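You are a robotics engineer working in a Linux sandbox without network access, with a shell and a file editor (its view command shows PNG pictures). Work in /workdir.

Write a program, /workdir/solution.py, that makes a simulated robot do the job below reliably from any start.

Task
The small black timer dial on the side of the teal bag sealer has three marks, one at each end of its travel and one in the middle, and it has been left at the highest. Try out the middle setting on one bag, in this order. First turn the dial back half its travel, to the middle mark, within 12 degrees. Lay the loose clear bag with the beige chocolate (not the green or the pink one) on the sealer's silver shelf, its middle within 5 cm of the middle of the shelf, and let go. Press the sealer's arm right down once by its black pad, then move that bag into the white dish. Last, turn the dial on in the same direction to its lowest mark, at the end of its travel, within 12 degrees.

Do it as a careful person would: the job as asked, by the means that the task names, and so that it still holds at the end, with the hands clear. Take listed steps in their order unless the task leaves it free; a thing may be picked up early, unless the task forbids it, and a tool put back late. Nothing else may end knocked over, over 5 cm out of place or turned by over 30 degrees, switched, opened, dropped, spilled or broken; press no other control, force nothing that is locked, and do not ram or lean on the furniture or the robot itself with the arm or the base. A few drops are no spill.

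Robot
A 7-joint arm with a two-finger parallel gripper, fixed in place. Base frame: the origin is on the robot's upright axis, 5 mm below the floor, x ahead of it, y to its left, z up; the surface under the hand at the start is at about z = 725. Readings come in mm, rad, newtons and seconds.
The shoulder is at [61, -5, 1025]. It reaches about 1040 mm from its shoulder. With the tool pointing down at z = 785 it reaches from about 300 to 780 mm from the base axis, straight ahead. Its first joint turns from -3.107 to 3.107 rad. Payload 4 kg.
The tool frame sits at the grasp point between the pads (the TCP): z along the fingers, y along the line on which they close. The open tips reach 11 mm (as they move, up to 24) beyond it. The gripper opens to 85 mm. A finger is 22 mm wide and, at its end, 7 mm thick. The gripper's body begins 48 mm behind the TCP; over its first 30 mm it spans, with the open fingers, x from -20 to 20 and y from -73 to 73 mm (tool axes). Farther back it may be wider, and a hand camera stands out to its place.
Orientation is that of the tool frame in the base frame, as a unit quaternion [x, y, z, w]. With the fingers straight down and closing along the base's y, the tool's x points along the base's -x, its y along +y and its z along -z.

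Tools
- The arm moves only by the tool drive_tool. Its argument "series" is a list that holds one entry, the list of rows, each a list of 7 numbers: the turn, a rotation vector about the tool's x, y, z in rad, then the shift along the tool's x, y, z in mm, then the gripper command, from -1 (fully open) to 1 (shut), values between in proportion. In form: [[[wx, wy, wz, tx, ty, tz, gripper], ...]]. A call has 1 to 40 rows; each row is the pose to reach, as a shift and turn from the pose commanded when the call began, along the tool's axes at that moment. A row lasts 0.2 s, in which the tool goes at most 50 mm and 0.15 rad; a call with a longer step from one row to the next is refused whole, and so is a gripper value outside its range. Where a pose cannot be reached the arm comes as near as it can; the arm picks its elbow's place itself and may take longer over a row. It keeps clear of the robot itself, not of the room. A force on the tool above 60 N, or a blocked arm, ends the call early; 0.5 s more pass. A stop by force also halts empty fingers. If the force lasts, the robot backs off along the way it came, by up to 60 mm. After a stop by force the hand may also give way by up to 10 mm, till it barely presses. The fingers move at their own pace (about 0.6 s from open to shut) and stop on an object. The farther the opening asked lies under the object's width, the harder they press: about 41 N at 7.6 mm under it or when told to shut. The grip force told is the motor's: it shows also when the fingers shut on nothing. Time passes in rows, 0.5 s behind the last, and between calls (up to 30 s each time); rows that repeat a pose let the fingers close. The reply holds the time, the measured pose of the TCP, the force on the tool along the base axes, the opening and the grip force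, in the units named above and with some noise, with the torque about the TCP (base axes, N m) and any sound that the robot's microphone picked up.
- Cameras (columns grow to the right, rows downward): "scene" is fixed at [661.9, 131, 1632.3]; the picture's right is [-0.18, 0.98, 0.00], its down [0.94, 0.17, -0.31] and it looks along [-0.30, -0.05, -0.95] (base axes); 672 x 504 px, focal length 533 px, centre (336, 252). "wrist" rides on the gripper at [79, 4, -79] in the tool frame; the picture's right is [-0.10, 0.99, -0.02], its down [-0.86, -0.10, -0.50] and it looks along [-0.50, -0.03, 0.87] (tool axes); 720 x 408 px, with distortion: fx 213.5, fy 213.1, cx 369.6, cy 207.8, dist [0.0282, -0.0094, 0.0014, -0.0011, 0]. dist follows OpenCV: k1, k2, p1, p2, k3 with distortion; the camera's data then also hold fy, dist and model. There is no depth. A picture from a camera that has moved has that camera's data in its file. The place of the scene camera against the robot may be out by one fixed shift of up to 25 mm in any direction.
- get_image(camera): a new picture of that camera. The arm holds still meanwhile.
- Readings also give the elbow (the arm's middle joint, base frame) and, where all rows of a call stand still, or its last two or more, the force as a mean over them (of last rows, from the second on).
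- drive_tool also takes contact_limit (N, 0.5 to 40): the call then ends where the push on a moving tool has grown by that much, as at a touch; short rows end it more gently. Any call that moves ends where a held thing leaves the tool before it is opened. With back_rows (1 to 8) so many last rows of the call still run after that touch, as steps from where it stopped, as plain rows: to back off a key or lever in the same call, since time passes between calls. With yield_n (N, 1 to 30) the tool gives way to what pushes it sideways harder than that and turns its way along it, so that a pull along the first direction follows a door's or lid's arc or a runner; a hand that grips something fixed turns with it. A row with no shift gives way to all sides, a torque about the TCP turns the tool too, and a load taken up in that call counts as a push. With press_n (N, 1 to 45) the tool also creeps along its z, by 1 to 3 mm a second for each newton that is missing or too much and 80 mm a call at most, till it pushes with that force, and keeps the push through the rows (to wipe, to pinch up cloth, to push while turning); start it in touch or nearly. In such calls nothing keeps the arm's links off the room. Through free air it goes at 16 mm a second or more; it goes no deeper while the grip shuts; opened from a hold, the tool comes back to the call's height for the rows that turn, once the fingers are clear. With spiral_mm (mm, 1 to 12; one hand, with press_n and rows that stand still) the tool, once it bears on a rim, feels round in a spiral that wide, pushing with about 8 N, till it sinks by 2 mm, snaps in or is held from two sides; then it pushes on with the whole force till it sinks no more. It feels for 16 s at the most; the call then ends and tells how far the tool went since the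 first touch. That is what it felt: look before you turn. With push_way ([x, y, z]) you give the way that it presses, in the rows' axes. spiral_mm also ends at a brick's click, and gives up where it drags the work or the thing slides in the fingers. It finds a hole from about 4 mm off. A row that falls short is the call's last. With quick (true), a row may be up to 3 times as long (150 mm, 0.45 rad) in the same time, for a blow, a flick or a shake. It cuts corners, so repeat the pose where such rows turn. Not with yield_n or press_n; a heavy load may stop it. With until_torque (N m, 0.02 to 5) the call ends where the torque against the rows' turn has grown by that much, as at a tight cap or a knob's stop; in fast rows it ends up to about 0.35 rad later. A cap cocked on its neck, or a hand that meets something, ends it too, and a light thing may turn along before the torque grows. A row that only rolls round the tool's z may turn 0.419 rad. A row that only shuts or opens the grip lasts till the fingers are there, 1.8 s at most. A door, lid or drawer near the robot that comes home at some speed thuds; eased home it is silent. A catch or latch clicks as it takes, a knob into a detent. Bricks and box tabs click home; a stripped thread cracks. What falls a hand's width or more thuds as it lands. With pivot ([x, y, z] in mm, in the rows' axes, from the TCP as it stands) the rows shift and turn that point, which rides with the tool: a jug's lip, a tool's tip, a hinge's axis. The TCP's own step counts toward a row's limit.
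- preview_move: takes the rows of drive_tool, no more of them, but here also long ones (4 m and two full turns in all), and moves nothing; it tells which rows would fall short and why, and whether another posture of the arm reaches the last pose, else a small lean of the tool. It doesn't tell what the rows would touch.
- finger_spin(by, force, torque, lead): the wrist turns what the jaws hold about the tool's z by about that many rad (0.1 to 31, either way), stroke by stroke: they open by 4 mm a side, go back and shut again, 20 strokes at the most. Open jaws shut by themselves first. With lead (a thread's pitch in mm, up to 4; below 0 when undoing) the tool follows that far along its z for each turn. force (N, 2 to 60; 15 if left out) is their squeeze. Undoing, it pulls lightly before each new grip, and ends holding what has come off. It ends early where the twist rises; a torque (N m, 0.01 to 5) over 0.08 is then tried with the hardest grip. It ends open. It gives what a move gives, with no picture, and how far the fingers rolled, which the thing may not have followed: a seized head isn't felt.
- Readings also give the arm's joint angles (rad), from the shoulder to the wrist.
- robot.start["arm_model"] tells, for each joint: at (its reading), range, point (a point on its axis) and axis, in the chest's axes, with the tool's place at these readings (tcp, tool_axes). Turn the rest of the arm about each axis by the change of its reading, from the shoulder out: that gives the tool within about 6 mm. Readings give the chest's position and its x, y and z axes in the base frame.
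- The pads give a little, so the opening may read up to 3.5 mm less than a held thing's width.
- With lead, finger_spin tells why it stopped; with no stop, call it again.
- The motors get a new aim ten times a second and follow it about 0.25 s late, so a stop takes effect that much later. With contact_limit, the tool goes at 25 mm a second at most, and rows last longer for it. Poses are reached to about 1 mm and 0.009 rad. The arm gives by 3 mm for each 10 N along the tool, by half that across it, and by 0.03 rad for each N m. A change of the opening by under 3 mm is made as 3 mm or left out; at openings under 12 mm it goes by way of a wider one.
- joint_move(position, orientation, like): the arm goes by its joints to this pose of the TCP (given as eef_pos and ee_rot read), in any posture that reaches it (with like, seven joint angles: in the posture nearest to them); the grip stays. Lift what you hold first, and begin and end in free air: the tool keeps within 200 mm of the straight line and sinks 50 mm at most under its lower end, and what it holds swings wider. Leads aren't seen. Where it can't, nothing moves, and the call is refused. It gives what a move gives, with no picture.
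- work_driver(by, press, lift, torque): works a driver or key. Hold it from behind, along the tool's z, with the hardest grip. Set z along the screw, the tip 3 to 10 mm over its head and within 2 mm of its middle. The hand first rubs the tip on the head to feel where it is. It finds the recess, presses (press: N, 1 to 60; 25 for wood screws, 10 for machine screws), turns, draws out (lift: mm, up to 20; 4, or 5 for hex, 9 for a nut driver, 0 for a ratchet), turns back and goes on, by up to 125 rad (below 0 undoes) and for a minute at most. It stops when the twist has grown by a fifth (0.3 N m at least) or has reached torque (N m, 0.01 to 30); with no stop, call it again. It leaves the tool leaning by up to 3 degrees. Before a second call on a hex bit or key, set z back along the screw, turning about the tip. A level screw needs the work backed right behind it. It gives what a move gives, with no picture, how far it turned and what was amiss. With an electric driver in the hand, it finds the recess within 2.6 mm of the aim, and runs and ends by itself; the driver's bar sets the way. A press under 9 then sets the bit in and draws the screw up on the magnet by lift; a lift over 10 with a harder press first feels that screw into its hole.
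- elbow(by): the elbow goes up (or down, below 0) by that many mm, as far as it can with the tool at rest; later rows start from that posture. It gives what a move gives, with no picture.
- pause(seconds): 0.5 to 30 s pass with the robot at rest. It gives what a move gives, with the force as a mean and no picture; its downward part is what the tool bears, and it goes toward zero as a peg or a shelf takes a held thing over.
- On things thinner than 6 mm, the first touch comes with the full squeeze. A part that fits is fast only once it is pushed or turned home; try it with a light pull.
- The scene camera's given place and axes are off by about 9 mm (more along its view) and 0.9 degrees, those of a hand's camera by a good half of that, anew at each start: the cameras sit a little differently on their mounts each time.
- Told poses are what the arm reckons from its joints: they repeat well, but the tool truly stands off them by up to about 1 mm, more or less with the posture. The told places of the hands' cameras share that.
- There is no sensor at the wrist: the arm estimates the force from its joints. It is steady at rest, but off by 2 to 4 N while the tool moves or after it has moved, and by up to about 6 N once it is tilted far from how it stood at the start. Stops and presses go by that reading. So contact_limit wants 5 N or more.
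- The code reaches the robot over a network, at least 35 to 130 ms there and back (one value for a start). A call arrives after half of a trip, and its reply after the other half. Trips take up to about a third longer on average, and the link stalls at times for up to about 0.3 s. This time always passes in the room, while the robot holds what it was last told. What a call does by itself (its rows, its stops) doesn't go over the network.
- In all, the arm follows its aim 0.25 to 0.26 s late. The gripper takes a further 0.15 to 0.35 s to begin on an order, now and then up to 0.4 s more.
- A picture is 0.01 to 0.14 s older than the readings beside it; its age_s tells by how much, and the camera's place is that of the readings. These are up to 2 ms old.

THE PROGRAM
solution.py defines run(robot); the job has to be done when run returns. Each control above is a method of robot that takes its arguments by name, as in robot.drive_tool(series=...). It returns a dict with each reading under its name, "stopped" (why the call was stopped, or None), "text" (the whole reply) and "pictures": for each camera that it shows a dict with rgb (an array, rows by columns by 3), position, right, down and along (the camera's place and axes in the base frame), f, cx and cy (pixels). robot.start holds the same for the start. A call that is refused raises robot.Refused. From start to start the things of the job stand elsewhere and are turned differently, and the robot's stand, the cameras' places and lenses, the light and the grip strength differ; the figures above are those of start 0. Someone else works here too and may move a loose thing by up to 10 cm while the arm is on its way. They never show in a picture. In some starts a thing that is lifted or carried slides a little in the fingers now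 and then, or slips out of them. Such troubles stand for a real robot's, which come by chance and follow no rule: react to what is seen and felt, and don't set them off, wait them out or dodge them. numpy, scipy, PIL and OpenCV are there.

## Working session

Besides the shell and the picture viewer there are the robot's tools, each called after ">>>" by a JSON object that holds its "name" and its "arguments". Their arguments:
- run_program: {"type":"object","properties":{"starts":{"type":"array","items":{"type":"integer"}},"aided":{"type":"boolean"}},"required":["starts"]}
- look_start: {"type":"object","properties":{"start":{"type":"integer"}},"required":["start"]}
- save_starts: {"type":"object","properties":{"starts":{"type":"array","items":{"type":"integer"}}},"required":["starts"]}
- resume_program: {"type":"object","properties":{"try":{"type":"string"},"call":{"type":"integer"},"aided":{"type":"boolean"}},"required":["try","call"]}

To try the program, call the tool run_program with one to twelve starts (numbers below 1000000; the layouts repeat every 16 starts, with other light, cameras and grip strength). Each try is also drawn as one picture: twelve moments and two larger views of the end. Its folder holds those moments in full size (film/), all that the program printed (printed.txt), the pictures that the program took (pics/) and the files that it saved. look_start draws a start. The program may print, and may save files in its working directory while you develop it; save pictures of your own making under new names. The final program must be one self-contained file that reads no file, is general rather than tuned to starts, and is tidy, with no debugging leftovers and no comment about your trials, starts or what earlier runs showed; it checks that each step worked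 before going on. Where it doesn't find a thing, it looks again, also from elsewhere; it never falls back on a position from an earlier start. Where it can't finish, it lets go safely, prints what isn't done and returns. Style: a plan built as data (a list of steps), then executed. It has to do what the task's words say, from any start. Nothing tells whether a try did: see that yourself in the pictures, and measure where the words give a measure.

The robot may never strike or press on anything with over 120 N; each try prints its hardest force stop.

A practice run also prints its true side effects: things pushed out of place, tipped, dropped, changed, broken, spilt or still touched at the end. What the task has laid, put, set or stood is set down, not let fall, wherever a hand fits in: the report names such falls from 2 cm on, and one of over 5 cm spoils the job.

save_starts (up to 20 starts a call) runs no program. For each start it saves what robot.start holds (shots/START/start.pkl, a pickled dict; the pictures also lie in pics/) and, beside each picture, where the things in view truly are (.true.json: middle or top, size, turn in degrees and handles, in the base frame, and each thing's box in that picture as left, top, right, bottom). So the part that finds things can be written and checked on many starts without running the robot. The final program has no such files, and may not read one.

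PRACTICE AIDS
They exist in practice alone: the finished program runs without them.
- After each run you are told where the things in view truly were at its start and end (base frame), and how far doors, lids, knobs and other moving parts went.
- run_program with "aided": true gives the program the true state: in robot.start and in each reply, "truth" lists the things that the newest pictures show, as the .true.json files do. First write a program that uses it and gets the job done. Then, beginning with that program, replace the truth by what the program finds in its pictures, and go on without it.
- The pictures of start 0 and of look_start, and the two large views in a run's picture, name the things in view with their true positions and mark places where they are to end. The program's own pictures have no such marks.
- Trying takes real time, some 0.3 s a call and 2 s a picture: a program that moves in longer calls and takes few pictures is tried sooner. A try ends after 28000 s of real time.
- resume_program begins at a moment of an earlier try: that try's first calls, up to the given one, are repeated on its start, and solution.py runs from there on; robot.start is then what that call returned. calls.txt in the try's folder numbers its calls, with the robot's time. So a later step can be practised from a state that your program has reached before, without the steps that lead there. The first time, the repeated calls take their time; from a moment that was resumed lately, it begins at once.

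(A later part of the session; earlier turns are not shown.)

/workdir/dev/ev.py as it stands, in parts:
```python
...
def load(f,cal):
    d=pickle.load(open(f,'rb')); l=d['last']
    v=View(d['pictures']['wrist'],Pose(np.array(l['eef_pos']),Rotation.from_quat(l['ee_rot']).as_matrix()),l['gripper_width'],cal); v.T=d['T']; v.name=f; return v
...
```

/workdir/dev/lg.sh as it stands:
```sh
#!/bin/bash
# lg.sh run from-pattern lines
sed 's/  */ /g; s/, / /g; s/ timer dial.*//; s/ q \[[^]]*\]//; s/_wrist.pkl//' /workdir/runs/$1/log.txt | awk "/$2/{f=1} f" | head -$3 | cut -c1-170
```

```bash
cd /workdir && dev/lg.sh 017_start3 'PIC 60' 60 | grep -v "^ " | cut -c1-150
```

```text
PIC 60_straddle_bag bag [375.0 188.0 741.0] -7.0 9
straddle_bag drive t 426.5 [354.9 191.6 748.6] F [0.1 0.3 5.8] w 60.5 0.6 bag [375.0 188.0 741.0] -7.0 9
pick_up drive t 427.3 [354.9 191.4 748.6] F [0.2 1.3 4.4] w 60.5 1.0 bag [375.0 188.0 741.0] -7.0 9
pick_up drive t 428.6 [357.0 194.2 752.1] F [1.4 4.4 10.5] w 40.3 20.2 bag [378.0 191.0 741.0] -8.0 9
pick_up drive t 430.2 [355.1 191.5 759.5] F [-0.2 1.1 -1.0] w 39.2 25.7 bag [376.0 188.0 749.0] -8.0 9
fetch_bag drive t 431.6 [355.1 191.3 824.7] F [-0.3 -0.4 0.3] w 39.2 25.5 bag [376.0 188.0 814.0] -8.0 9
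put_in_dish joint t 433.6 [297.6 195.2 827.8] F [0.2 0.8 1.2] w 39.2 25.7 bag [317.0 196.0 814.0] 2.0 3
put_in_dish drive t 434.6 [298.3 194.4 797.6] F [0.5 2.4 1.7] w 39.2 25.9 bag [317.0 195.0 783.0] 2.0 4
put_in_dish drive t 435.7 [298.3 194.5 798.1] F [0.1 1.7 1.7] w 45.9 0.0 bag [317.0 199.0 732.0] 0.0 0
put_in_dish drive t 436.6 [298.3 194.5 798.1] F [0.2 1.8 1.7] w 33.9 0.2 bag [317.0 199.0 732.0] 0.0 0
back_off pause t 437.7 [298.3 194.4 798.1] F [0.2 1.7 1.7] w 33.9 0.1 bag [317.0 199.0 732.0] 0.0 0
back_off drive t 438.8 [298.3 194.5 798.1] F [0.2 1.7 1.6] w 44.0 0.1 bag [317.0 199.0 732.0] 0.0 0
back_off drive t 440.8 [298.1 194.2 858.4] F [0.0 -0.3 -0.6] w 44.0 0.1 bag [317.0 199.0 732.0] 0.0 0
back_off drive t 442.5 [258.6 193.4 984.3] F [0.6 0.4 0.6] w 44.0 0.1 bag [317.0 199.0 732.0] 0.0 0
look_round drive t 443.8 [258.5 193.6 984.4] F [0.4 0.6 0.9] w 85.1 0.0 bag [317.0 199.0 732.0] 0.0 0
survey joint t 446.1 [400.2 149.5 1058.5] F [-0.4 1.1 -1.6] w 85.1 0.0 bag [317.0 199.0 732.0] 0.0 0
PIC 61_survey bag [317.0 199.0 732.0] 0.0 0
survey joint t 448.1 [349.1 340.4 1038.6] F [0.3 1.1 -0.3] w 85.1 0.1 bag [317.0 199.0 732.0] 0.0 0
PIC 62_survey bag [317.0 199.0 732.0] 0.0 0
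survey joint t 450.2 [480.5 299.6 1019.0] F [0.1 1.3 -1.0] w 85.1 0.1 bag [317.0 199.0 732.0] 0.0 0
PIC 63_survey bag [317.0 199.0 732.0] 0.0 0
close_views joint t 454.2 [288.9 278.7 883.8] F [0.0 1.0 0.5] w 85.1 0.0 bag [317.0 199.0 732.0] 0.0 0
PIC 64_close_views bag [317.0 199.0 732.0] 0.0 0
close_views joint t 455.8 [206.9 190.7 884.3] F [0.3 1.4 0.9] w 85.1 0.1 bag [317.0 199.0 732.0] 0.0 0
PIC 65_close_views bag [317.0 199.0 732.0] 0.0 0
close_views joint t 458.0 [303.6 119.7 884.6] F [-1.7 0.8 0.0] w 85.1 0.1 bag [317.0 199.0 732.0] 0.0 0
PIC 66_close_views bag [317.0 199.0 732.0] 0.0 0
fetch_bag joint t 460.5 [316.8 200.7 867.9] F [1.3 0.8 2.0] w 85.1 0.2 bag [317.0 199.0 732.0] 0.0 0
PIC 67_pick_up bag [317.0 199.0 732.0] 0.0 0
pick_up drive t 461.8 [317.0 200.5 867.8] F [1.4 0.9 1.8] w 60.5 0.0 bag [317.0 199.0 732.0] 0.0 0
straddle_bag drive t 463.1 [296.9 199.4 786.3] F [-0.3 1.9 -0.9] w 60.5 0.0 bag [317.0 199.0 732.0] 0.0 0
straddle_bag drive t 465.2 [296.7 199.6 758.7] F [0.5 1.3 0.3] w 60.5 0.1 bag [317.0 199.0 732.0] 0.0 0
PIC 68_straddle_bag bag [317.0 199.0 732.0] 0.0 0
straddle_bag drive t 467.8 [296.7 199.7 746.6] F [-0.4 2.0 0.6] w 60.5 0.2 stopped in row 9: the force on the tool changed by bag [317.0 199.0 732.0] 
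pick_up drive t 468.5 [296.7 199.7 747.6] F [0.1 2.2 0.0] w 60.5 0.0 bag [317.0 199.0 732.0] 0.0 0
pick_up drive t 469.8 [297.1 200.0 750.2] F [-0.1 0.6 8.3] w 40.3 20.1 bag [317.0 200.0 732.0] 0.0 0
pick_up drive t 470.9 [297.1 199.5 758.9] F [-0.4 0.6 -1.1] w 39.5 25.3 bag [317.0 200.0 741.0] 0.0 0
fetch_bag drive t 472.3 [296.5 199.3 824.8] F [-1.2 1.1 -0.6] w 39.5 25.6 bag [316.0 199.0 806.0] 0.0 0
put_in_dish joint t 473.4 [298.1 185.7 827.8] F [-0.4 1.8 1.6] w 39.5 25.5 bag [318.0 187.0 809.0] 3.0 0
put_in_dish drive t 474.4 [297.6 185.0 792.8] F [-0.5 1.4 1.3] w 39.5 25.9 bag [317.0 186.0 774.0] 3.0 2
PIC 69_put_in_dish bag [317.0 186.0 774.0] 3.0 2
set_down drive t 476.6 [300.1 182.2 759.7] F [0.2 1.7 0.4] w 39.5 25.1 bag [320.0 183.0 740.0] 3.0 2
set_down drive t 478.6 [300.3 182.5 751.7] F [-1.4 1.8 0.9] w 39.5 25.7 stopped in row 8: the force on the tool changed by bag [320.0 183.0 733.0] 3.0
set_down drive t 479.8 [300.3 182.5 751.7] F [-1.2 2.1 0.4] w 60.5 0.1 bag [320.0 183.0 732.0] 3.0 0
set_down drive t 480.7 [300.2 181.8 770.4] F [0.5 2.7 0.1] w 60.5 0.1 bag [320.0 183.0 732.0] 3.0 0
set_down drive t 481.5 [297.8 185.2 803.2] F [0.0 0.4 1.0] w 60.5 0.1 bag [320.0 183.0 732.0] 3.0 0
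```

```bash
cd /workdir && python3 - <<'E'
import pickle,glob
for r in ('017_start9','017_start3','017_start2'):
    last=None
    for f in sorted(glob.glob(f'runs/{r}/*_wrist.pkl')):
        T=pickle.load(open(f,'rb'))['T']; d=T.get('white serving dish')
        v=d and (d['centre'],d['yaw'])
        if v!=last: print(f.split('/',1)[1][:40],v); last=v
E
grep -n "PIC\|the dish" runs/017_start9/log.txt | grep -B1 "the dish" | cut -c1-110 | grep -v '^--'
```

```text
017_start9/00_survey_wrist.pkl ([412.0, 240.0, 738.0], -69.0)
017_start9/19_survey_wrist.pkl ([413.0, 247.0, 738.0], -67.0)
017_start9/27_survey_wrist.pkl ([413.0, 253.0, 738.0], -64.0)
017_start9/48_survey_wrist.pkl ([423.0, 245.0, 738.0], -67.0)
017_start9/56_survey_wrist.pkl ([426.0, 243.0, 738.0], -68.0)
017_start9/64_survey_wrist.pkl ([427.0, 242.0, 738.0], -68.0)
017_start9/72_put_in_dish_wrist.pkl ([426.0, 247.0, 738.0], -68.0)
017_start3/00_survey_wrist.pkl ([319.0, 196.0, 735.0], -88.0)
017_start3/61_survey_wrist.pkl ([319.0, 186.0, 735.0], -87.0)
017_start2/00_survey_wrist.pkl ([436.0, 221.0, 722.0], -82.0)
017_start2/11_survey_wrist.pkl ([435.0, 221.0, 722.0], -82.0)
017_start2/19_lay_on_shelf_wrist.pkl ([437.0, 217.0, 722.0], -83.0)
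7:PIC 02_survey_wrist.pkl bag [303.0, 378.0, 732.0] 196.0 0 timer dial 50.0 arm -20.0
8:   the dish 0.92 (410.5 239.0 725.0 21.0) off [-19.5 -21. ] 21
13:PIC 04_calibrate_wrist.pkl bag [303.0, 378.0, 732.0] 196.0 0 timer dial 50.0 arm -20.0
15:   the dish 0.95 (412.0 239.0 728.0 21.0) off [-18. -21.] 21
80:PIC 13_survey_wrist.pkl bag [521.0, 235.0, 762.0] 5.0 28 timer dial 1.8 arm -20.0
82:   the dish 0.87 (412.0 239.0 728.0 21.0) off [-18. -21.] 21
124:PIC 21_survey_wrist.pkl bag [520.0, 243.0, 762.0] 3.0 28 timer dial 1.8 arm -20.0
126:   the dish 0.87 (412.0 245.0 728.0 23.0) off [-18. -15.] 23
168:PIC 29_survey_wrist.pkl bag [617.0, 260.0, 787.0] 7.0 0 timer dial 1.8 arm -20.0
170:   the dish 0.95 (412.0 252.5 728.0 26.0) off [-18.   -7.5] 26
263:PIC 42_survey_wrist.pkl bag [505.0, 251.0, 759.0] 3.0 25 timer dial 1.8 arm -20.0
265:   the dish 0.88 (412.0 251.0 728.0 25.0) off [-18.  -9.] 25
300:PIC 50_survey_wrist.pkl bag [507.0, 242.0, 759.0] 2.0 25 timer dial 1.8 arm -20.0
302:   the dish 0.87 (422.5 243.5 728.0 23.0) off [ -7.5 -16.5] 23
338:PIC 58_survey_wrist.pkl bag [511.0, 241.0, 760.0] -1.0 26 timer dial 1.8 arm -20.0
340:   the dish 0.88 (425.5 240.5 728.0 22.0) off [ -4.5 -19.5] 22
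379:PIC 66_survey_wrist.pkl bag [434.0, 241.0, 736.0] 18.0 0 timer dial 1.8 arm -20.0
381:   the dish 0.95 (427.0 240.5 728.0 22.0) off [ -3.  -19.5] 22
409:PIC 72_put_in_dish_wrist.pkl bag [428.0, 242.0, 778.0] 22.0 0 timer dial 1.8 arm -20.0
410:   the dish 0.51 (425.5 246.5 728.0 21.0) off [0.9 6.1] -1
421:PIC 74_put_in_dish_wrist.pkl bag [428.0, 242.0, 736.0] 22.0 0 timer dial 1.8 arm -20.0
422:   the dish 0.80 (427.0 246.5 728.0 22.0) off [2.2 5.6] 0
460:PIC 81_survey_wrist.pkl bag [428.0, 242.0, 736.0] 22.0 0 timer dial -46.5 arm -20.0
462:   the dish 0.95 (425.5 245.0 728.0 22.0) off [ -4.5 -15. ] 22
```

```bash
cd /workdir && cp dev/sol_hooked.py solution.py
```

```text
(no output)
```

>>> {"name": "run_program", "arguments": {"starts": [100,101,102,103,104,105,106,107,108,109,110,111], "aided": true}}

```text
start 100: the program ran to its end; ended at 204 s after 127 calls; force stops 0; side effects: none; picture: runs/018_start100/film.png
truly, at the start (base frame, mm): sealer timer dial middle [681.0, 173.0, 738.0], turned to 50.0 degrees (shut -50.0, open 50.0); filled almond bag middle [330.0, 310.0, 716.0], turned -30.0 degrees; sealer shelf top [666.0, 79.0, 766.0], turned -97.0 degrees; sealer arm middle [712.0, 73.0, 840.0], turned to -20.0 degrees (shut -20.0, open 0.0); white dish top [463.0, 95.0, 715.0], turned -88.0 degrees; cash box lid middle [398.0, -128.0, 798.0], turned to -0.0 degrees (shut 0.0, open 110.0); cash box key middle [334.0, -133.0, 797.0], turned to 0.0 degrees (shut 90.0, open 0.0)
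truly, at the end (base frame, mm): sealer timer dial middle [681.0, 172.0, 738.0], turned to -48.7 degrees (shut -50.0, open 50.0); filled almond bag middle [465.0, 91.0, 720.0], turned -88.0 degrees; sealer shelf top [666.0, 79.0, 766.0], turned -97.0 degrees; sealer arm middle [712.0, 73.0, 840.0], turned to -20.0 degrees (shut -20.0, open 0.0); white dish top [463.0, 95.0, 715.0], turned -88.0 degrees; print key middle [618.0, 354.0, 754.0], slid to -0.0 (shut 0.0, open 3.0); clear key middle [648.0, 338.0, 754.0], slid to -0.0 (shut 0.0, open 3.0); pouch key middle [652.0, 372.0, 754.0], slid to -0.0 (shut 0.0, open 3.0); filled matcha bag middle [436.0, 427.0, 716.0], turned -72.0 degrees; cake key middle [680.0, 334.0, 754.0], slid to -0.0 (shut 0.0, open 3.0); tin key middle [656.0, 407.0, 754.0], slid to -0.0 (shut 0.0, open 3.0); stick key middle [684.0, 369.0, 754.0], slid to -0.0 (shut 0.0, open 3.0); bar key middle [688.0, 403.0, 754.0], slid to -0.0 (shut 0.0, open 3.0); white serving dish middle [463.0, 95.0, 722.0], turned -88.0 degrees; till middle [711.0, 406.0, 755.0], turned -97.0 degrees; till paper cover middle [784.0, 453.0, 784.0], turned to -0.0 degrees (shut 0.0, open 105.0)
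truly, parts that move: sealer timer dial turns from -50 (shut) to 50 (open) degrees: 50 at the start, -48.7 to 50 on the way, -48.7 at the end; sealer arm turns from -20 (shut) to 0 (open) degrees: -20 at the start, -20 to -0.5 on the way, -20 at the end; cash box lid turns from 0 (shut) to 110 (open) degrees: -0 at the start, -0 to -0 on the way, -0 at the end; cash box key turns from 90 (shut) to 0 (open) degrees: 0 at the start, 0 to 0 on the way, 0 at the end; print key slides from 0 (shut) to 3 (open) mm: -0 at the start, -0 to -0 on the way, -0 at the end; clear key slides from 0 (shut) to 3 (open) mm: -0 at the start, -0 to -0 on the way, -0 at the end; pouch key slides from 0 (shut) to 3 (open) mm: -0 at the start, -0 to -0 on the way, -0 at the end; tin key slides from 0 (shut) to 3 (open) mm: -0 at the start, -0 to -0 on the way, -0 at the end
All steps are done.
t 203.7 cpu 7 Fmax 23

start 101: the program ran to its end; ended at 210 s after 128 calls; force stops 0; side effects: none; picture: runs/018_start101/film.png
truly, at the start (base frame, mm): sealer timer dial middle [662.0, 280.0, 754.0], turned to 50.0 degrees (shut -50.0, open 50.0); filled almond bag middle [353.0, 381.0, 732.0], turned 82.0 degrees; sealer shelf top [665.0, 185.0, 782.0], turned -86.0 degrees; sealer arm middle [711.0, 187.0, 856.0], turned to -20.0 degrees (shut -20.0, open 0.0); white dish top [374.0, 187.0, 731.0], turned -173.0 degrees; cash box key middle [409.0, -84.0, 813.0], turned to 0.0 degrees (shut 90.0, open 0.0); cash box lid middle [471.0, -71.0, 814.0], turned to -0.0 degrees (shut 0.0, open 110.0); cash box middle [474.0, -71.0, 762.0], turned -81.0 degrees
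truly, at the end (base frame, mm): sealer timer dial middle [663.0, 280.0, 754.0], turned to -48.5 degrees (shut -50.0, open 50.0); filled almond bag middle [372.0, 185.0, 736.0], turned -173.0 degrees; sealer shelf top [665.0, 185.0, 782.0], turned -86.0 degrees; sealer arm middle [711.0, 187.0, 856.0], turned to -20.0 degrees (shut -20.0, open 0.0); white dish top [374.0, 187.0, 731.0], turned -173.0 degrees; print key middle [567.0, 447.0, 770.0], slid to -0.0 (shut 0.0, open 3.0); clear key middle [600.0, 436.0, 770.0], slid to -0.0 (shut 0.0, open 3.0); cake key middle [632.0, 438.0, 770.0], slid to -0.0 (shut 0.0, open 3.0); pouch key middle [598.0, 471.0, 770.0], slid to -0.0 (shut 0.0, open 3.0); white serving dish middle [374.0, 187.0, 738.0], turned -173.0 degrees; stick key middle [630.0, 473.0, 770.0], slid to -0.0 (shut 0.0, open 3.0); tin key middle [595.0, 506.0, 770.0], slid to -0.0 (shut 0.0, open 3.0); bar key middle [627.0, 508.0, 770.0], slid to -0.0 (shut 0.0, open 3.0); filled matcha bag middle [364.0, 489.0, 732.0], turned -84.0 degrees; bag sealer middle [666.0, 175.0, 773.0], turned -86.0 degrees; till middle [649.0, 514.0, 771.0], turned -86.0 degrees
truly, parts that move: sealer timer dial turns from -50 (shut) to 50 (open) degrees: 50 at the start, -48.5 to 50 on the way, -48.5 at the end; sealer arm turns from -20 (shut) to 0 (open) degrees: -20 at the start, -20 to -0.5 on the way, -20 at the end; cash box key turns from 90 (shut) to 0 (open) degrees: 0 at the start, 0 to 0 on the way, 0 at the end; cash box lid turns from 0 (shut) to 110 (open) degrees: -0 at the start, -0 to -0 on the way, -0 at the end; print key slides from 0 (shut) to 3 (open) mm: -0 at the start, -0 to -0 on the way, -0 at the end; clear key slides from 0 (shut) to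 3 (open) mm: -0 at the start, -0 to -0 on the way, -0 at the end; pouch key slides from 0 (shut) to 3 (open) mm: -0 at the start, -0 to -0 on the way, -0 at the end; tin key slides from 0 (shut) to 3 (open) mm: -0 at the start, -0 to -0 on the way, -0 at the end
All steps are done.
t 209.5 cpu 7 Fmax 27

start 102: the program ran to its end; ended at 181 s after 126 calls; force stops 0; side effects: none; picture: runs/018_start102/film.png
truly, at the start (base frame, mm): sealer timer dial middle [642.0, 162.0, 740.0], turned to 50.0 degrees (shut -50.0, open 50.0); filled almond bag middle [358.0, 299.0, 718.0], turned -114.0 degrees; sealer shelf top [630.0, 68.0, 768.0], turned -95.0 degrees; sealer arm middle [676.0, 63.0, 842.0], turned to -20.0 degrees (shut -20.0, open 0.0); white dish top [407.0, 149.0, 717.0], turned -90.0 degrees; white serving dish middle [407.0, 149.0, 724.0], turned -90.0 degrees; cash box lid middle [377.0, -135.0, 800.0], turned to -0.0 degrees (shut 0.0, open 110.0); cash box key middle [313.0, -134.0, 799.0], turned to 0.0 degrees (shut 90.0, open 0.0); print key middle [572.0, 341.0, 756.0], slid to -0.0 (shut 0.0, open 3.0); clear key middle [603.0, 326.0, 756.0], slid to -0.0 (shut 0.0, open 3.0); bag sealer middle [630.0, 58.0, 759.0], turned -95.0 degrees; cake key middle [635.0, 323.0, 756.0], slid to -0.0 (shut 0.0, open 3.0); pouch key middle [606.0, 361.0, 756.0], slid to -0.0 (shut 0.0, open 3.0); cash box middle [379.0, -135.0, 748.0], turned -94.0 degrees; stick key middle [638.0, 358.0, 756.0], slid to -0.0 (shut 0.0, open 3.0)
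truly, at the end (base frame, mm): sealer timer dial middle [642.0, 162.0, 740.0], turned to -47.9 degrees (shut -50.0, open 50.0); filled almond bag middle [408.0, 145.0, 722.0], turned -91.0 degrees; sealer shelf top [630.0, 68.0, 768.0], turned -95.0 degrees; sealer arm middle [676.0, 63.0, 842.0], turned to -20.0 degrees (shut -20.0, open 0.0); white dish top [407.0, 149.0, 717.0], turned -90.0 degrees; print key middle [572.0, 341.0, 756.0], slid to -0.0 (shut 0.0, open 3.0); clear key middle [603.0, 326.0, 756.0], slid to -0.0 (shut 0.0, open 3.0); pouch key middle [606.0, 361.0, 756.0], slid to -0.0 (shut 0.0, open 3.0); cake key middle [635.0, 323.0, 756.0], slid to -0.0 (shut 0.0, open 3.0); tin key middle [609.0, 395.0, 756.0], slid to -0.0 (shut 0.0, open 3.0); stick key middle [638.0, 358.0, 756.0], slid to -0.0 (shut 0.0, open 3.0); bar key middle [641.0, 393.0, 756.0], slid to -0.0 (shut 0.0, open 3.0); filled matcha bag middle [391.0, 397.0, 718.0], turned -131.0 degrees; white serving dish middle [407.0, 149.0, 724.0], turned -90.0 degrees; till middle [663.0, 396.0, 757.0], turned -95.0 degrees; till paper cover middle [735.0, 445.0, 786.0], turned to -0.0 degrees (shut 0.0, open 105.0)
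truly, parts that move: sealer timer dial turns from -50 (shut) to 50 (open) degrees: 50 at the start, -47.9 to 50 on the way, -47.9 at the end; sealer arm turns from -20 (shut) to 0 (open) degrees: -20 at the start, -20 to -0.5 on the way, -20 at the end; cash box lid turns from 0 (shut) to 110 (open) degrees: -0 at the start, -0 to -0 on the way, -0 at the end; cash box key turns from 90 (shut) to 0 (open) degrees: 0 at the start, 0 to 0 on the way, 0 at the end; print key slides from 0 (shut) to 3 (open) mm: -0 at the start, -0 to -0 on the way, -0 at the end; clear key slides from 0 (shut) to 3 (open) mm: -0 at the start, -0 to -0 on the way, -0 at the end; cake key slides from 0 (shut) to 3 (open) mm: -0 at the start, -0 to -0 on the way, -0 at the end; pouch key slides from 0 (shut) to 3 (open) mm: -0 at the start, -0 to -0 on the way, -0 at the end
All steps are done.
t 180.5 cpu 7 Fmax 27

start 103: the program ran to its end; ended at 175 s after 125 calls; force stops 0; side effects: none; picture: runs/018_start103/film.png
truly, at the start (base frame, mm): sealer timer dial middle [669.0, 260.0, 738.0], turned to 50.0 degrees (shut -50.0, open 50.0); filled almond bag middle [309.0, 361.0, 716.0], turned -124.0 degrees; sealer shelf top [668.0, 165.0, 766.0], turned -88.0 degrees; sealer arm middle [714.0, 166.0, 840.0], turned to -20.0 degrees (shut -20.0, open 0.0); white dish top [439.0, 178.0, 715.0], turned -134.0 degrees
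truly, at the end (base frame, mm): sealer timer dial middle [669.0, 260.0, 738.0], turned to -48.5 degrees (shut -50.0, open 50.0); filled almond bag middle [442.0, 178.0, 720.0], turned -134.0 degrees; sealer shelf top [668.0, 165.0, 766.0], turned -88.0 degrees; sealer arm middle [714.0, 166.0, 840.0], turned to -20.0 degrees (shut -20.0, open 0.0); white dish top [439.0, 178.0, 715.0], turned -134.0 degrees; print key middle [579.0, 430.0, 754.0], slid to -0.0 (shut 0.0, open 3.0); clear key middle [611.0, 418.0, 754.0], slid to -0.0 (shut 0.0, open 3.0); white serving dish middle [439.0, 178.0, 722.0], turned -134.0 degrees; pouch key middle [610.0, 453.0, 754.0], slid to -0.0 (shut 0.0, open 3.0); cake key middle [643.0, 420.0, 754.0], slid to -0.0 (shut 0.0, open 3.0); stick key middle [642.0, 455.0, 754.0], slid to -0.0 (shut 0.0, open 3.0); tin key middle [609.0, 488.0, 754.0], slid to -0.0 (shut 0.0, open 3.0); bar key middle [641.0, 490.0, 754.0], slid to -0.0 (shut 0.0, open 3.0); filled matcha bag middle [380.0, 472.0, 716.0], turned -74.0 degrees; till middle [663.0, 495.0, 755.0], turned -88.0 degrees; bag sealer middle [670.0, 155.0, 757.0], turned -88.0 degrees
truly, parts that move: sealer timer dial turns from -50 (shut) to 50 (open) degrees: 50 at the start, -48.5 to 50 on the way, -48.5 at the end; sealer arm turns from -20 (shut) to 0 (open) degrees: -20 at the start, -20 to -0.5 on the way, -20 at the end; cash box key turns from 90 (shut) to 0 (open) degrees: 0 at the start, 0 to 0 on the way, 0 at the end; cash box lid turns from 0 (shut) to 110 (open) degrees: -0 at the start, -0 to -0 on the way, -0 at the end; print key slides from 0 (shut) to 3 (open) mm: -0 at the start, -0 to -0 on the way, -0 at the end; clear key slides from 0 (shut) to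 3 (open) mm: -0 at the start, -0 to -0 on the way, -0 at the end; pouch key slides from 0 (shut) to 3 (open) mm: -0 at the start, -0 to -0 on the way, -0 at the end; tin key slides from 0 (shut) to 3 (open) mm: -0 at the start, -0 to -0 on the way, -0 at the end
All steps are done.
t 174.7 cpu 7 Fmax 18

start 104: the program ran to its end; ended at 184 s after 134 calls; force stops 0; side effects: none; picture: runs/018_start104/film.png
truly, at the start (base frame, mm): sealer timer dial middle [630.0, 323.0, 748.0], turned to 50.0 degrees (shut -50.0, open 50.0); filled almond bag middle [441.0, 368.0, 725.0], turned -66.0 degrees; sealer shelf top [636.0, 228.0, 776.0], turned -84.0 degrees; sealer arm middle [681.0, 232.0, 849.0], turned to -20.0 degrees (shut -20.0, open 0.0); white dish top [403.0, 201.0, 725.0], turned 68.0 degrees; cash box lid middle [445.0, -41.0, 807.0], turned to -0.0 degrees (shut 0.0, open 110.0); cash box key middle [381.0, -42.0, 807.0], turned to 0.0 degrees (shut 90.0, open 0.0); cash box middle [447.0, -41.0, 756.0], turned -92.0 degrees; white serving dish middle [403.0, 201.0, 732.0], turned 68.0 degrees; pen middle [646.0, -66.0, 726.0], turned -38.0 degrees; bag sealer middle [638.0, 218.0, 767.0], turned -84.0 degrees
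truly, at the end (base frame, mm): sealer timer dial middle [631.0, 323.0, 748.0], turned to -49.1 degrees (shut -50.0, open 50.0); filled almond bag middle [406.0, 202.0, 729.0], turned -112.0 degrees; sealer shelf top [636.0, 228.0, 776.0], turned -84.0 degrees; sealer arm middle [682.0, 232.0, 849.0], turned to -20.0 degrees (shut -20.0, open 0.0); white dish top [403.0, 201.0, 725.0], turned 68.0 degrees; white serving dish middle [403.0, 201.0, 732.0], turned 68.0 degrees; print key middle [530.0, 487.0, 763.0], slid to -0.0 (shut 0.0, open 3.0); clear key middle [563.0, 477.0, 763.0], slid to -0.0 (shut 0.0, open 3.0); cake key middle [595.0, 481.0, 763.0], slid to -0.0 (shut 0.0, open 3.0); pouch key middle [560.0, 512.0, 763.0], slid to -0.0 (shut 0.0, open 3.0); bag sealer middle [638.0, 218.0, 767.0], turned -84.0 degrees; stick key middle [591.0, 515.0, 763.0], slid to -0.0 (shut 0.0, open 3.0); tin key middle [556.0, 547.0, 763.0], slid to -0.0 (shut 0.0, open 3.0); bar key middle [588.0, 550.0, 763.0], slid to -0.0 (shut 0.0, open 3.0); till middle [609.0, 557.0, 765.0], turned -84.0 degrees; cash box lid middle [445.0, -41.0, 807.0], turned to -0.0 degrees (shut 0.0, open 110.0)
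truly, parts that move: sealer timer dial turns from -50 (shut) to 50 (open) degrees: 50 at the start, -49.1 to 50 on the way, -49.1 at the end; sealer arm turns from -20 (shut) to 0 (open) degrees: -20 at the start, -20 to -0.5 on the way, -20 at the end; cash box lid turns from 0 (shut) to 110 (open) degrees: -0 at the start, -0 to -0 on the way, -0 at the end; cash box key turns from 90 (shut) to 0 (open) degrees: 0 at the start, 0 to 0 on the way, 0 at the end; print key slides from 0 (shut) to 3 (open) mm: -0 at the start, -0 to -0 on the way, -0 at the end; clear key slides from 0 (shut) to 3 (open) mm: -0 at the start, -0 to -0 on the way, -0 at the end; pouch key slides from 0 (shut) to 3 (open) mm: -0 at the start, -0 to -0 on the way, -0 at the end; cake key slides from 0 (shut) to 3 (open) mm: -0 at the start, -0 to -0 on the way, -0 at the end
All steps are done.
t 183.6 cpu 7 Fmax 26

start 105: the program ran to its end; ended at 182 s after 125 calls; force stops 0; side effects: none; picture: runs/018_start105/film.png
truly, at the start (base frame, mm): sealer timer dial middle [641.0, 360.0, 737.0], turned to 50.0 degrees (shut -50.0, open 50.0); filled almond bag middle [303.0, 378.0, 715.0], turned 106.0 degrees; sealer shelf top [647.0, 265.0, 765.0], turned -84.0 degrees; sealer arm middle [693.0, 269.0, 839.0], turned to -20.0 degrees (shut -20.0, open 0.0); white dish top [412.0, 240.0, 714.0], turned -69.0 degrees; cash box lid middle [424.0, -8.0, 797.0], turned to -0.0 degrees (shut 0.0, open 110.0); cash box key middle [366.0, -33.0, 796.0], turned to 0.0 degrees (shut 90.0, open 0.0); white serving dish middle [412.0, 240.0, 721.0], turned -69.0 degrees; cash box middle [426.0, -7.0, 745.0], turned -69.0 degrees
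truly, at the end (base frame, mm): sealer timer dial middle [641.0, 360.0, 737.0], turned to -48.5 degrees (shut -50.0, open 50.0); filled almond bag middle [414.0, 237.0, 719.0], turned -69.0 degrees; sealer shelf top [647.0, 265.0, 765.0], turned -84.0 degrees; sealer arm middle [693.0, 269.0, 839.0], turned to -20.0 degrees (shut -20.0, open 0.0); white dish top [412.0, 240.0, 714.0], turned -69.0 degrees; white serving dish middle [412.0, 240.0, 721.0], turned -69.0 degrees; print key middle [539.0, 523.0, 753.0], slid to -0.0 (shut 0.0, open 3.0); clear key middle [572.0, 513.0, 753.0], slid to -0.0 (shut 0.0, open 3.0); bag sealer middle [649.0, 255.0, 756.0], turned -84.0 degrees; cake key middle [604.0, 517.0, 753.0], slid to -0.0 (shut 0.0, open 3.0); pouch key middle [569.0, 548.0, 753.0], slid to -0.0 (shut 0.0, open 3.0); stick key middle [600.0, 552.0, 753.0], slid to -0.0 (shut 0.0, open 3.0); cash box lid middle [424.0, -8.0, 797.0], turned to -0.0 degrees (shut 0.0, open 110.0); tin key middle [565.0, 583.0, 753.0], slid to -0.0 (shut 0.0, open 3.0); bar key middle [597.0, 586.0, 753.0], slid to -0.0 (shut 0.0, open 3.0); filled matcha bag middle [332.0, 535.0, 715.0], turned -52.0 degrees
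truly, parts that move: sealer timer dial turns from -50 (shut) to 50 (open) degrees: 50 at the start, -48.5 to 50 on the way, -48.5 at the end; sealer arm turns from -20 (shut) to 0 (open) degrees: -20 at the start, -20 to -0.5 on the way, -20 at the end; cash box lid turns from 0 (shut) to 110 (open) degrees: -0 at the start, -0 to -0 on the way, -0 at the end; cash box key turns from 90 (shut) to 0 (open) degrees: 0 at the start, 0 to 0 on the way, 0 at the end; print key slides from 0 (shut) to 3 (open) mm: -0 at the start, -0 to -0 on the way, -0 at the end; clear key slides from 0 (shut) to 3 (open) mm: -0 at the start, -0 to -0 on the way, -0 at the end; pouch key slides from 0 (shut) to 3 (open) mm: -0 at the start, -0 to -0 on the way, -0 at the end; cake key slides from 0 (shut) to 3 (open) mm: -0 at the start, -0 to -0 on the way, -0 at the end
All steps are done.
t 181.9 cpu 7 Fmax 16

start 106: the program ran to its end; ended at 183 s after 127 calls; force stops 0; side effects: none; picture: runs/018_start106/film.png
truly, at the start (base frame, mm): sealer timer dial middle [620.0, 333.0, 755.0], turned to 50.0 degrees (shut -50.0, open 50.0); filled almond bag middle [256.0, 393.0, 733.0], turned -103.0 degrees; sealer shelf top [628.0, 238.0, 783.0], turned -83.0 degrees; sealer arm middle [673.0, 243.0, 857.0], turned to -20.0 degrees (shut -20.0, open 0.0); white dish top [402.0, 224.0, 732.0], turned -161.0 degrees; cash box lid middle [435.0, -25.0, 815.0], turned to -0.0 degrees (shut 0.0, open 110.0); cash box key middle [374.0, -42.0, 814.0], turned to 0.0 degrees (shut 90.0, open 0.0); cash box middle [438.0, -25.0, 763.0], turned -77.0 degrees; pen middle [592.0, -6.0, 733.0], turned -72.0 degrees; white serving dish middle [402.0, 224.0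, 739.0], turned -161.0 degrees
truly, at the end (base frame, mm): sealer timer dial middle [621.0, 333.0, 755.0], turned to -48.7 degrees (shut -50.0, open 50.0); filled almond bag middle [404.0, 222.0, 737.0], turned -161.0 degrees; sealer shelf top [628.0, 238.0, 783.0], turned -83.0 degrees; sealer arm middle [674.0, 243.0, 857.0], turned to -20.0 degrees (shut -20.0, open 0.0); white dish top [402.0, 224.0, 732.0], turned -161.0 degrees; white serving dish middle [402.0, 224.0, 739.0], turned -161.0 degrees; print key middle [516.0, 495.0, 771.0], slid to -0.0 (shut 0.0, open 3.0); clear key middle [549.0, 486.0, 771.0], slid to -0.0 (shut 0.0, open 3.0); cake key middle [581.0, 489.0, 771.0], slid to -0.0 (shut 0.0, open 3.0); bag sealer middle [630.0, 228.0, 774.0], turned -83.0 degrees; pouch key middle [545.0, 520.0, 771.0], slid to -0.0 (shut 0.0, open 3.0); stick key middle [577.0, 524.0, 771.0], slid to -0.0 (shut 0.0, open 3.0); tin key middle [541.0, 555.0, 771.0], slid to -0.0 (shut 0.0, open 3.0); bar key middle [573.0, 559.0, 771.0], slid to -0.0 (shut 0.0, open 3.0); cash box lid middle [435.0, -25.0, 815.0], turned to -0.0 degrees (shut 0.0, open 110.0); till middle [594.0, 567.0, 772.0], turned -83.0 degrees
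truly, parts that move: sealer timer dial turns from -50 (shut) to 50 (open) degrees: 50 at the start, -48.7 to 50 on the way, -48.7 at the end; sealer arm turns from -20 (shut) to 0 (open) degrees: -20 at the start, -20 to -0.5 on the way, -20 at the end; cash box lid turns from 0 (shut) to 110 (open) degrees: -0 at the start, -0 to -0 on the way, -0 at the end; cash box key turns from 90 (shut) to 0 (open) degrees: 0 at the start, 0 to 0 on the way, 0 at the end; print key slides from 0 (shut) to 3 (open) mm: -0 at the start, -0 to -0 on the way, -0 at the end; clear key slides from 0 (shut) to 3 (open) mm: -0 at the start, -0 to -0 on the way, -0 at the end; pouch key slides from 0 (shut) to 3 (open) mm: -0 at the start, -0 to -0 on the way, -0 at the end; cake key slides from 0 (shut) to 3 (open) mm: -0 at the start, -0 to -0 on the way, -0 at the end
All steps are done.
t 183.3 cpu 7 Fmax 24

start 107: the program ran to its end; ended at 207 s after 126 calls; force stops 0; side effects: none; picture: runs/018_start107/film.png
truly, at the start (base frame, mm): sealer timer dial middle [666.0, 278.0, 744.0], turned to 50.0 degrees (shut -50.0, open 50.0); filled almond bag middle [469.0, 328.0, 721.0], turned 22.0 degrees; sealer shelf top [671.0, 183.0, 772.0], turned -84.0 degrees; sealer arm middle [717.0, 187.0, 845.0], turned to -20.0 degrees (shut -20.0, open 0.0); white dish top [336.0, 197.0, 721.0], turned -1.0 degrees; filled matcha bag middle [370.0, 471.0, 721.0], turned -94.0 degrees; white serving dish middle [336.0, 197.0, 728.0], turned -1.0 degrees; print key middle [564.0, 441.0, 759.0], slid to -0.0 (shut 0.0, open 3.0)
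truly, at the end (base frame, mm): sealer timer dial middle [666.0, 278.0, 744.0], turned to -47.1 degrees (shut -50.0, open 50.0); filled almond bag middle [334.0, 195.0, 725.0], turned 179.0 degrees; sealer shelf top [671.0, 183.0, 772.0], turned -84.0 degrees; sealer arm middle [717.0, 187.0, 845.0], turned to -20.0 degrees (shut -20.0, open 0.0); white dish top [336.0, 197.0, 721.0], turned -1.0 degrees; print key middle [564.0, 441.0, 759.0], slid to -0.0 (shut 0.0, open 3.0); clear key middle [597.0, 431.0, 759.0], slid to -0.0 (shut 0.0, open 3.0); cake key middle [629.0, 435.0, 759.0], slid to -0.0 (shut 0.0, open 3.0); pouch key middle [594.0, 466.0, 759.0], slid to -0.0 (shut 0.0, open 3.0); stick key middle [626.0, 469.0, 759.0], slid to -0.0 (shut 0.0, open 3.0); white serving dish middle [336.0, 197.0, 728.0], turned -1.0 degrees; tin key middle [590.0, 501.0, 759.0], slid to -0.0 (shut 0.0, open 3.0); bar key middle [622.0, 504.0, 759.0], slid to -0.0 (shut 0.0, open 3.0); filled matcha bag middle [370.0, 471.0, 721.0], turned -94.0 degrees; till middle [644.0, 512.0, 761.0], turned -84.0 degrees; bag sealer middle [673.0, 173.0, 763.0], turned -84.0 degrees
truly, parts that move: sealer timer dial turns from -50 (shut) to 50 (open) degrees: 50 at the start, -47.1 to 50 on the way, -47.1 at the end; sealer arm turns from -20 (shut) to 0 (open) degrees: -20 at the start, -20 to -0.5 on the way, -20 at the end; print key slides from 0 (shut) to 3 (open) mm: -0 at the start, -0 to -0 on the way, -0 at the end; cash box key turns from 90 (shut) to 0 (open) degrees: 0 at the start, 0 to 0 on the way, 0 at the end; cash box lid turns from 0 (shut) to 110 (open) degrees: -0 at the start, -0 to -0 on the way, -0 at the end; clear key slides from 0 (shut) to 3 (open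) mm: -0 at the start, -0 to -0 on the way, -0 at the end; pouch key slides from 0 (shut) to 3 (open) mm: -0 at the start, -0 to -0 on the way, -0 at the end; tin key slides from 0 (shut) to 3 (open) mm: -0 at the start, -0 to -0 on the way, -0 at the end
All steps are done.
t 206.8 cpu 7 Fmax 25

start 108: the program ran to its end; ended at 170 s after 125 calls; force stops 0; side effects: none; picture: runs/018_start108/film.png
truly, at the start (base frame, mm): sealer timer dial middle [698.0, 220.0, 750.0], turned to 50.0 degrees (shut -50.0, open 50.0); filled almond bag middle [365.0, 335.0, 727.0], turned -115.0 degrees; sealer shelf top [696.0, 125.0, 778.0], turned -89.0 degrees; sealer arm middle [742.0, 125.0, 851.0], turned to -20.0 degrees (shut -20.0, open 0.0); white dish top [433.0, 166.0, 727.0], turned -77.0 degrees; filled matcha bag middle [408.0, 425.0, 727.0], turned -104.0 degrees; white serving dish middle [433.0, 166.0, 734.0], turned -77.0 degrees
truly, at the end (base frame, mm): sealer timer dial middle [698.0, 220.0, 750.0], turned to -47.4 degrees (shut -50.0, open 50.0); filled almond bag middle [433.0, 164.0, 731.0], turned -76.0 degrees; sealer shelf top [696.0, 125.0, 778.0], turned -89.0 degrees; sealer arm middle [742.0, 126.0, 851.0], turned to -20.0 degrees (shut -20.0, open 0.0); white dish top [433.0, 166.0, 727.0], turned -77.0 degrees; print key middle [612.0, 392.0, 765.0], slid to -0.0 (shut 0.0, open 3.0); clear key middle [644.0, 380.0, 765.0], slid to -0.0 (shut 0.0, open 3.0); pouch key middle [643.0, 415.0, 765.0], slid to -0.0 (shut 0.0, open 3.0); white serving dish middle [433.0, 166.0, 734.0], turned -77.0 degrees; filled matcha bag middle [408.0, 425.0, 727.0], turned -104.0 degrees; cake key middle [676.0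, 380.0, 765.0], slid to -0.0 (shut 0.0, open 3.0); tin key middle [643.0, 450.0, 765.0], slid to -0.0 (shut 0.0, open 3.0); stick key middle [675.0, 415.0, 765.0], slid to -0.0 (shut 0.0, open 3.0); bar key middle [675.0, 450.0, 765.0], slid to -0.0 (shut 0.0, open 3.0); till middle [697.0, 455.0, 767.0], turned -89.0 degrees; bag sealer middle [697.0, 115.0, 769.0], turned -89.0 degrees
truly, parts that move: sealer timer dial turns from -50 (shut) to 50 (open) degrees: 50 at the start, -47.4 to 50 on the way, -47.4 at the end; sealer arm turns from -20 (shut) to 0 (open) degrees: -20 at the start, -20 to -0.5 on the way, -20 at the end; cash box key turns from 90 (shut) to 0 (open) degrees: 0 at the start, 0 to 0 on the way, 0 at the end; cash box lid turns from 0 (shut) to 110 (open) degrees: -0 at the start, -0 to -0 on the way, -0 at the end; print key slides from 0 (shut) to 3 (open) mm: -0 at the start, -0 to -0 on the way, -0 at the end; clear key slides from 0 (shut) to 3 (open) mm: -0 at the start, -0 to -0 on the way, -0 at the end; pouch key slides from 0 (shut) to 3 (open) mm: -0 at the start, -0 to -0 on the way, -0 at the end; tin key slides from 0 (shut) to 3 (open) mm: -0 at the start, -0 to -0 on the way, -0 at the end
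All steps are done.
t 170.3 cpu 7 Fmax 17

start 109: the program ran to its end; ended at 185 s after 125 calls; force stops 0; side effects: none; picture: runs/018_start109/film.png
truly, at the start (base frame, mm): sealer timer dial middle [683.0, 234.0, 744.0], turned to 50.0 degrees (shut -50.0, open 50.0); filled almond bag middle [368.0, 344.0, 721.0], turned 128.0 degrees; sealer shelf top [670.0, 140.0, 772.0], turned -95.0 degrees; sealer arm middle [716.0, 135.0, 845.0], turned to -20.0 degrees (shut -20.0, open 0.0); white dish top [391.0, 150.0, 721.0], turned -94.0 degrees; cash box key middle [418.0, -78.0, 803.0], turned to 0.0 degrees (shut 90.0, open 0.0); cash box lid middle [482.0, -75.0, 803.0], turned to -0.0 degrees (shut 0.0, open 110.0); white serving dish middle [391.0, 150.0, 728.0], turned -94.0 degrees; cash box middle [484.0, -75.0, 752.0], turned -90.0 degrees; bag sealer middle [670.0, 130.0, 763.0], turned -95.0 degrees
truly, at the end (base frame, mm): sealer timer dial middle [683.0, 234.0, 744.0], turned to -50.0 degrees (shut -50.0, open 50.0); filled almond bag middle [393.0, 148.0, 725.0], turned -94.0 degrees; sealer shelf top [670.0, 140.0, 772.0], turned -95.0 degrees; sealer arm middle [716.0, 135.0, 845.0], turned to -20.0 degrees (shut -20.0, open 0.0); white dish top [391.0, 150.0, 721.0], turned -94.0 degrees; print key middle [615.0, 414.0, 759.0], slid to -0.0 (shut 0.0, open 3.0); clear key middle [645.0, 398.0, 759.0], slid to -0.0 (shut 0.0, open 3.0); pouch key middle [648.0, 433.0, 759.0], slid to -0.0 (shut 0.0, open 3.0); cake key middle [677.0, 395.0, 759.0], slid to -0.0 (shut 0.0, open 3.0); white serving dish middle [391.0, 150.0, 728.0], turned -94.0 degrees; stick key middle [680.0, 430.0, 759.0], slid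 to -0.0 (shut 0.0, open 3.0); tin key middle [652.0, 468.0, 759.0], slid to -0.0 (shut 0.0, open 3.0); filled matcha bag middle [432.0, 484.0, 721.0], turned -118.0 degrees; bar key middle [683.0, 465.0, 759.0], slid to -0.0 (shut 0.0, open 3.0); till middle [706.0, 468.0, 761.0], turned -95.0 degrees; bag sealer middle [670.0, 130.0, 763.0], turned -95.0 degrees
truly, parts that move: sealer timer dial turns from -50 (shut) to 50 (open) degrees: 50 at the start, -50 to 50 on the way, -50 at the end; sealer arm turns from -20 (shut) to 0 (open) degrees: -20 at the start, -20 to -0.5 on the way, -20 at the end; cash box key turns from 90 (shut) to 0 (open) degrees: 0 at the start, 0 to 0 on the way, 0 at the end; cash box lid turns from 0 (shut) to 110 (open) degrees: -0 at the start, -0 to -0 on the way, -0 at the end; print key slides from 0 (shut) to 3 (open) mm: -0 at the start, -0 to -0 on the way, -0 at the end; clear key slides from 0 (shut) to 3 (open) mm: -0 at the start, -0 to -0 on the way, -0 at the end; pouch key slides from 0 (shut) to 3 (open) mm: -0 at the start, -0 to -0 on the way, -0 at the end; tin key slides from 0 (shut) to 3 (open) mm: -0 at the start, -0 to -0 on the way, -0 at the end
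All steps are done.
t 185.1 cpu 7 Fmax 14

start 110: the program ran to its end; ended at 196 s after 125 calls; force stops 0; side effects: none; picture: runs/018_start110/film.png
truly, at the start (base frame, mm): sealer timer dial middle [616.0, 250.0, 757.0], turned to 50.0 degrees (shut -50.0, open 50.0); filled almond bag middle [333.0, 372.0, 734.0], turned -96.0 degrees; sealer shelf top [617.0, 155.0, 785.0], turned -87.0 degrees; sealer arm middle [663.0, 156.0, 858.0], turned to -20.0 degrees (shut -20.0, open 0.0); white dish top [400.0, 188.0, 734.0], turned -164.0 degrees; cash box key middle [349.0, -102.0, 816.0], turned to 0.0 degrees (shut 90.0, open 0.0); cash box lid middle [412.0, -105.0, 816.0], turned to -0.0 degrees (shut 0.0, open 110.0); cash box middle [415.0, -105.0, 765.0], turned -95.0 degrees
truly, at the end (base frame, mm): sealer timer dial middle [616.0, 250.0, 757.0], turned to -48.8 degrees (shut -50.0, open 50.0); filled almond bag middle [399.0, 187.0, 738.0], turned -163.0 degrees; sealer shelf top [617.0, 155.0, 785.0], turned -87.0 degrees; sealer arm middle [663.0, 156.0, 858.0], turned to -20.0 degrees (shut -20.0, open 0.0); white dish top [400.0, 188.0, 734.0], turned -164.0 degrees; print key middle [524.0, 418.0, 772.0], slid to -0.0 (shut 0.0, open 3.0); clear key middle [556.0, 407.0, 772.0], slid to -0.0 (shut 0.0, open 3.0); cake key middle [588.0, 408.0, 772.0], slid to -0.0 (shut 0.0, open 3.0); pouch key middle [555.0, 442.0, 772.0], slid to -0.0 (shut 0.0, open 3.0); stick key middle [587.0, 443.0, 772.0], slid to -0.0 (shut 0.0, open 3.0); tin key middle [553.0, 477.0, 772.0], slid to -0.0 (shut 0.0, open 3.0); white serving dish middle [400.0, 188.0, 741.0], turned -164.0 degrees; bar key middle [585.0, 478.0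, 772.0], slid to -0.0 (shut 0.0, open 3.0); till middle [607.0, 484.0, 774.0], turned -87.0 degrees; bag sealer middle [618.0, 145.0, 776.0], turned -87.0 degrees; filled matcha bag middle [329.0, 456.0, 734.0], turned -82.0 degrees
truly, parts that move: sealer timer dial turns from -50 (shut) to 50 (open) degrees: 50 at the start, -48.8 to 50 on the way, -48.8 at the end; sealer arm turns from -20 (shut) to 0 (open) degrees: -20 at the start, -20 to -0.5 on the way, -20 at the end; cash box key turns from 90 (shut) to 0 (open) degrees: 0 at the start, 0 to 0 on the way, 0 at the end; cash box lid turns from 0 (shut) to 110 (open) degrees: -0 at the start, -0 to -0 on the way, -0 at the end; print key slides from 0 (shut) to 3 (open) mm: -0 at the start, -0 to -0 on the way, -0 at the end; clear key slides from 0 (shut) to 3 (open) mm: -0 at the start, -0 to -0 on the way, -0 at the end; cake key slides from 0 (shut) to 3 (open) mm: -0 at the start, -0 to -0 on the way, -0 at the end; pouch key slides from 0 (shut) to 3 (open) mm: -0 at the start, -0 to -0 on the way, -0 at the end
All steps are done.
t 196.0 cpu 7 Fmax 22

start 111: the program ran to its end; ended at 194 s after 127 calls; force stops 0; side effects: none; picture: runs/018_start111/film.png
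truly, at the start (base frame, mm): sealer timer dial middle [683.0, 163.0, 745.0], turned to 50.0 degrees (shut -50.0, open 50.0); filled almond bag middle [416.0, 311.0, 723.0], turned 89.0 degrees; sealer shelf top [672.0, 68.0, 773.0], turned -94.0 degrees; sealer arm middle [718.0, 65.0, 847.0], turned to -20.0 degrees (shut -20.0, open 0.0); white dish top [446.0, 112.0, 722.0], turned -177.0 degrees; cash box key middle [444.0, -77.0, 804.0], turned to 0.0 degrees (shut 90.0, open 0.0); cash box lid middle [474.0, -134.0, 805.0], turned to -0.0 degrees (shut 0.0, open 110.0); white serving dish middle [446.0, 112.0, 729.0], turned -177.0 degrees; cash box middle [475.0, -136.0, 753.0], turned -156.0 degrees; bag sealer middle [672.0, 58.0, 764.0], turned -94.0 degrees
truly, at the end (base frame, mm): sealer timer dial middle [683.0, 163.0, 745.0], turned to -48.1 degrees (shut -50.0, open 50.0); filled almond bag middle [444.0, 111.0, 727.0], turned -177.0 degrees; sealer shelf top [672.0, 68.0, 773.0], turned -94.0 degrees; sealer arm middle [718.0, 65.0, 847.0], turned to -20.0 degrees (shut -20.0, open 0.0); white dish top [446.0, 112.0, 722.0], turned -177.0 degrees; print key middle [611.0, 341.0, 761.0], slid to -0.0 (shut 0.0, open 3.0); clear key middle [642.0, 326.0, 761.0], slid to -0.0 (shut 0.0, open 3.0); pouch key middle [645.0, 361.0, 761.0], slid to -0.0 (shut 0.0, open 3.0); filled matcha bag middle [412.0, 393.0, 723.0], turned -92.0 degrees; tin key middle [647.0, 396.0, 761.0], slid to -0.0 (shut 0.0, open 3.0); cake key middle [674.0, 324.0, 761.0], slid to -0.0 (shut 0.0, open 3.0); stick key middle [677.0, 359.0, 761.0], slid to -0.0 (shut 0.0, open 3.0); bar key middle [679.0, 394.0, 761.0], slid to -0.0 (shut 0.0, open 3.0); white serving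 dish middle [446.0, 112.0, 729.0], turned -177.0 degrees; till middle [701.0, 397.0, 762.0], turned -94.0 degrees; till paper cover middle [772.0, 447.0, 791.0], turned to -0.0 degrees (shut 0.0, open 105.0)
truly, parts that move: sealer timer dial turns from -50 (shut) to 50 (open) degrees: 50 at the start, -48.1 to 50 on the way, -48.1 at the end; sealer arm turns from -20 (shut) to 0 (open) degrees: -20 at the start, -20 to -0.5 on the way, -20 at the end; cash box key turns from 90 (shut) to 0 (open) degrees: 0 at the start, 0 to 0 on the way, 0 at the end; cash box lid turns from 0 (shut) to 110 (open) degrees: -0 at the start, -0 to -0 on the way, -0 at the end; print key slides from 0 (shut) to 3 (open) mm: -0 at the start, -0 to -0 on the way, -0 at the end; clear key slides from 0 (shut) to 3 (open) mm: -0 at the start, -0 to -0 on the way, -0 at the end; pouch key slides from 0 (shut) to 3 (open) mm: -0 at the start, -0 to -0 on the way, -0 at the end; cake key slides from 0 (shut) to 3 (open) mm: -0 at the start, -0 to -0 on the way, -0 at the end
All steps are done.
t 193.4 cpu 7 Fmax 30
```

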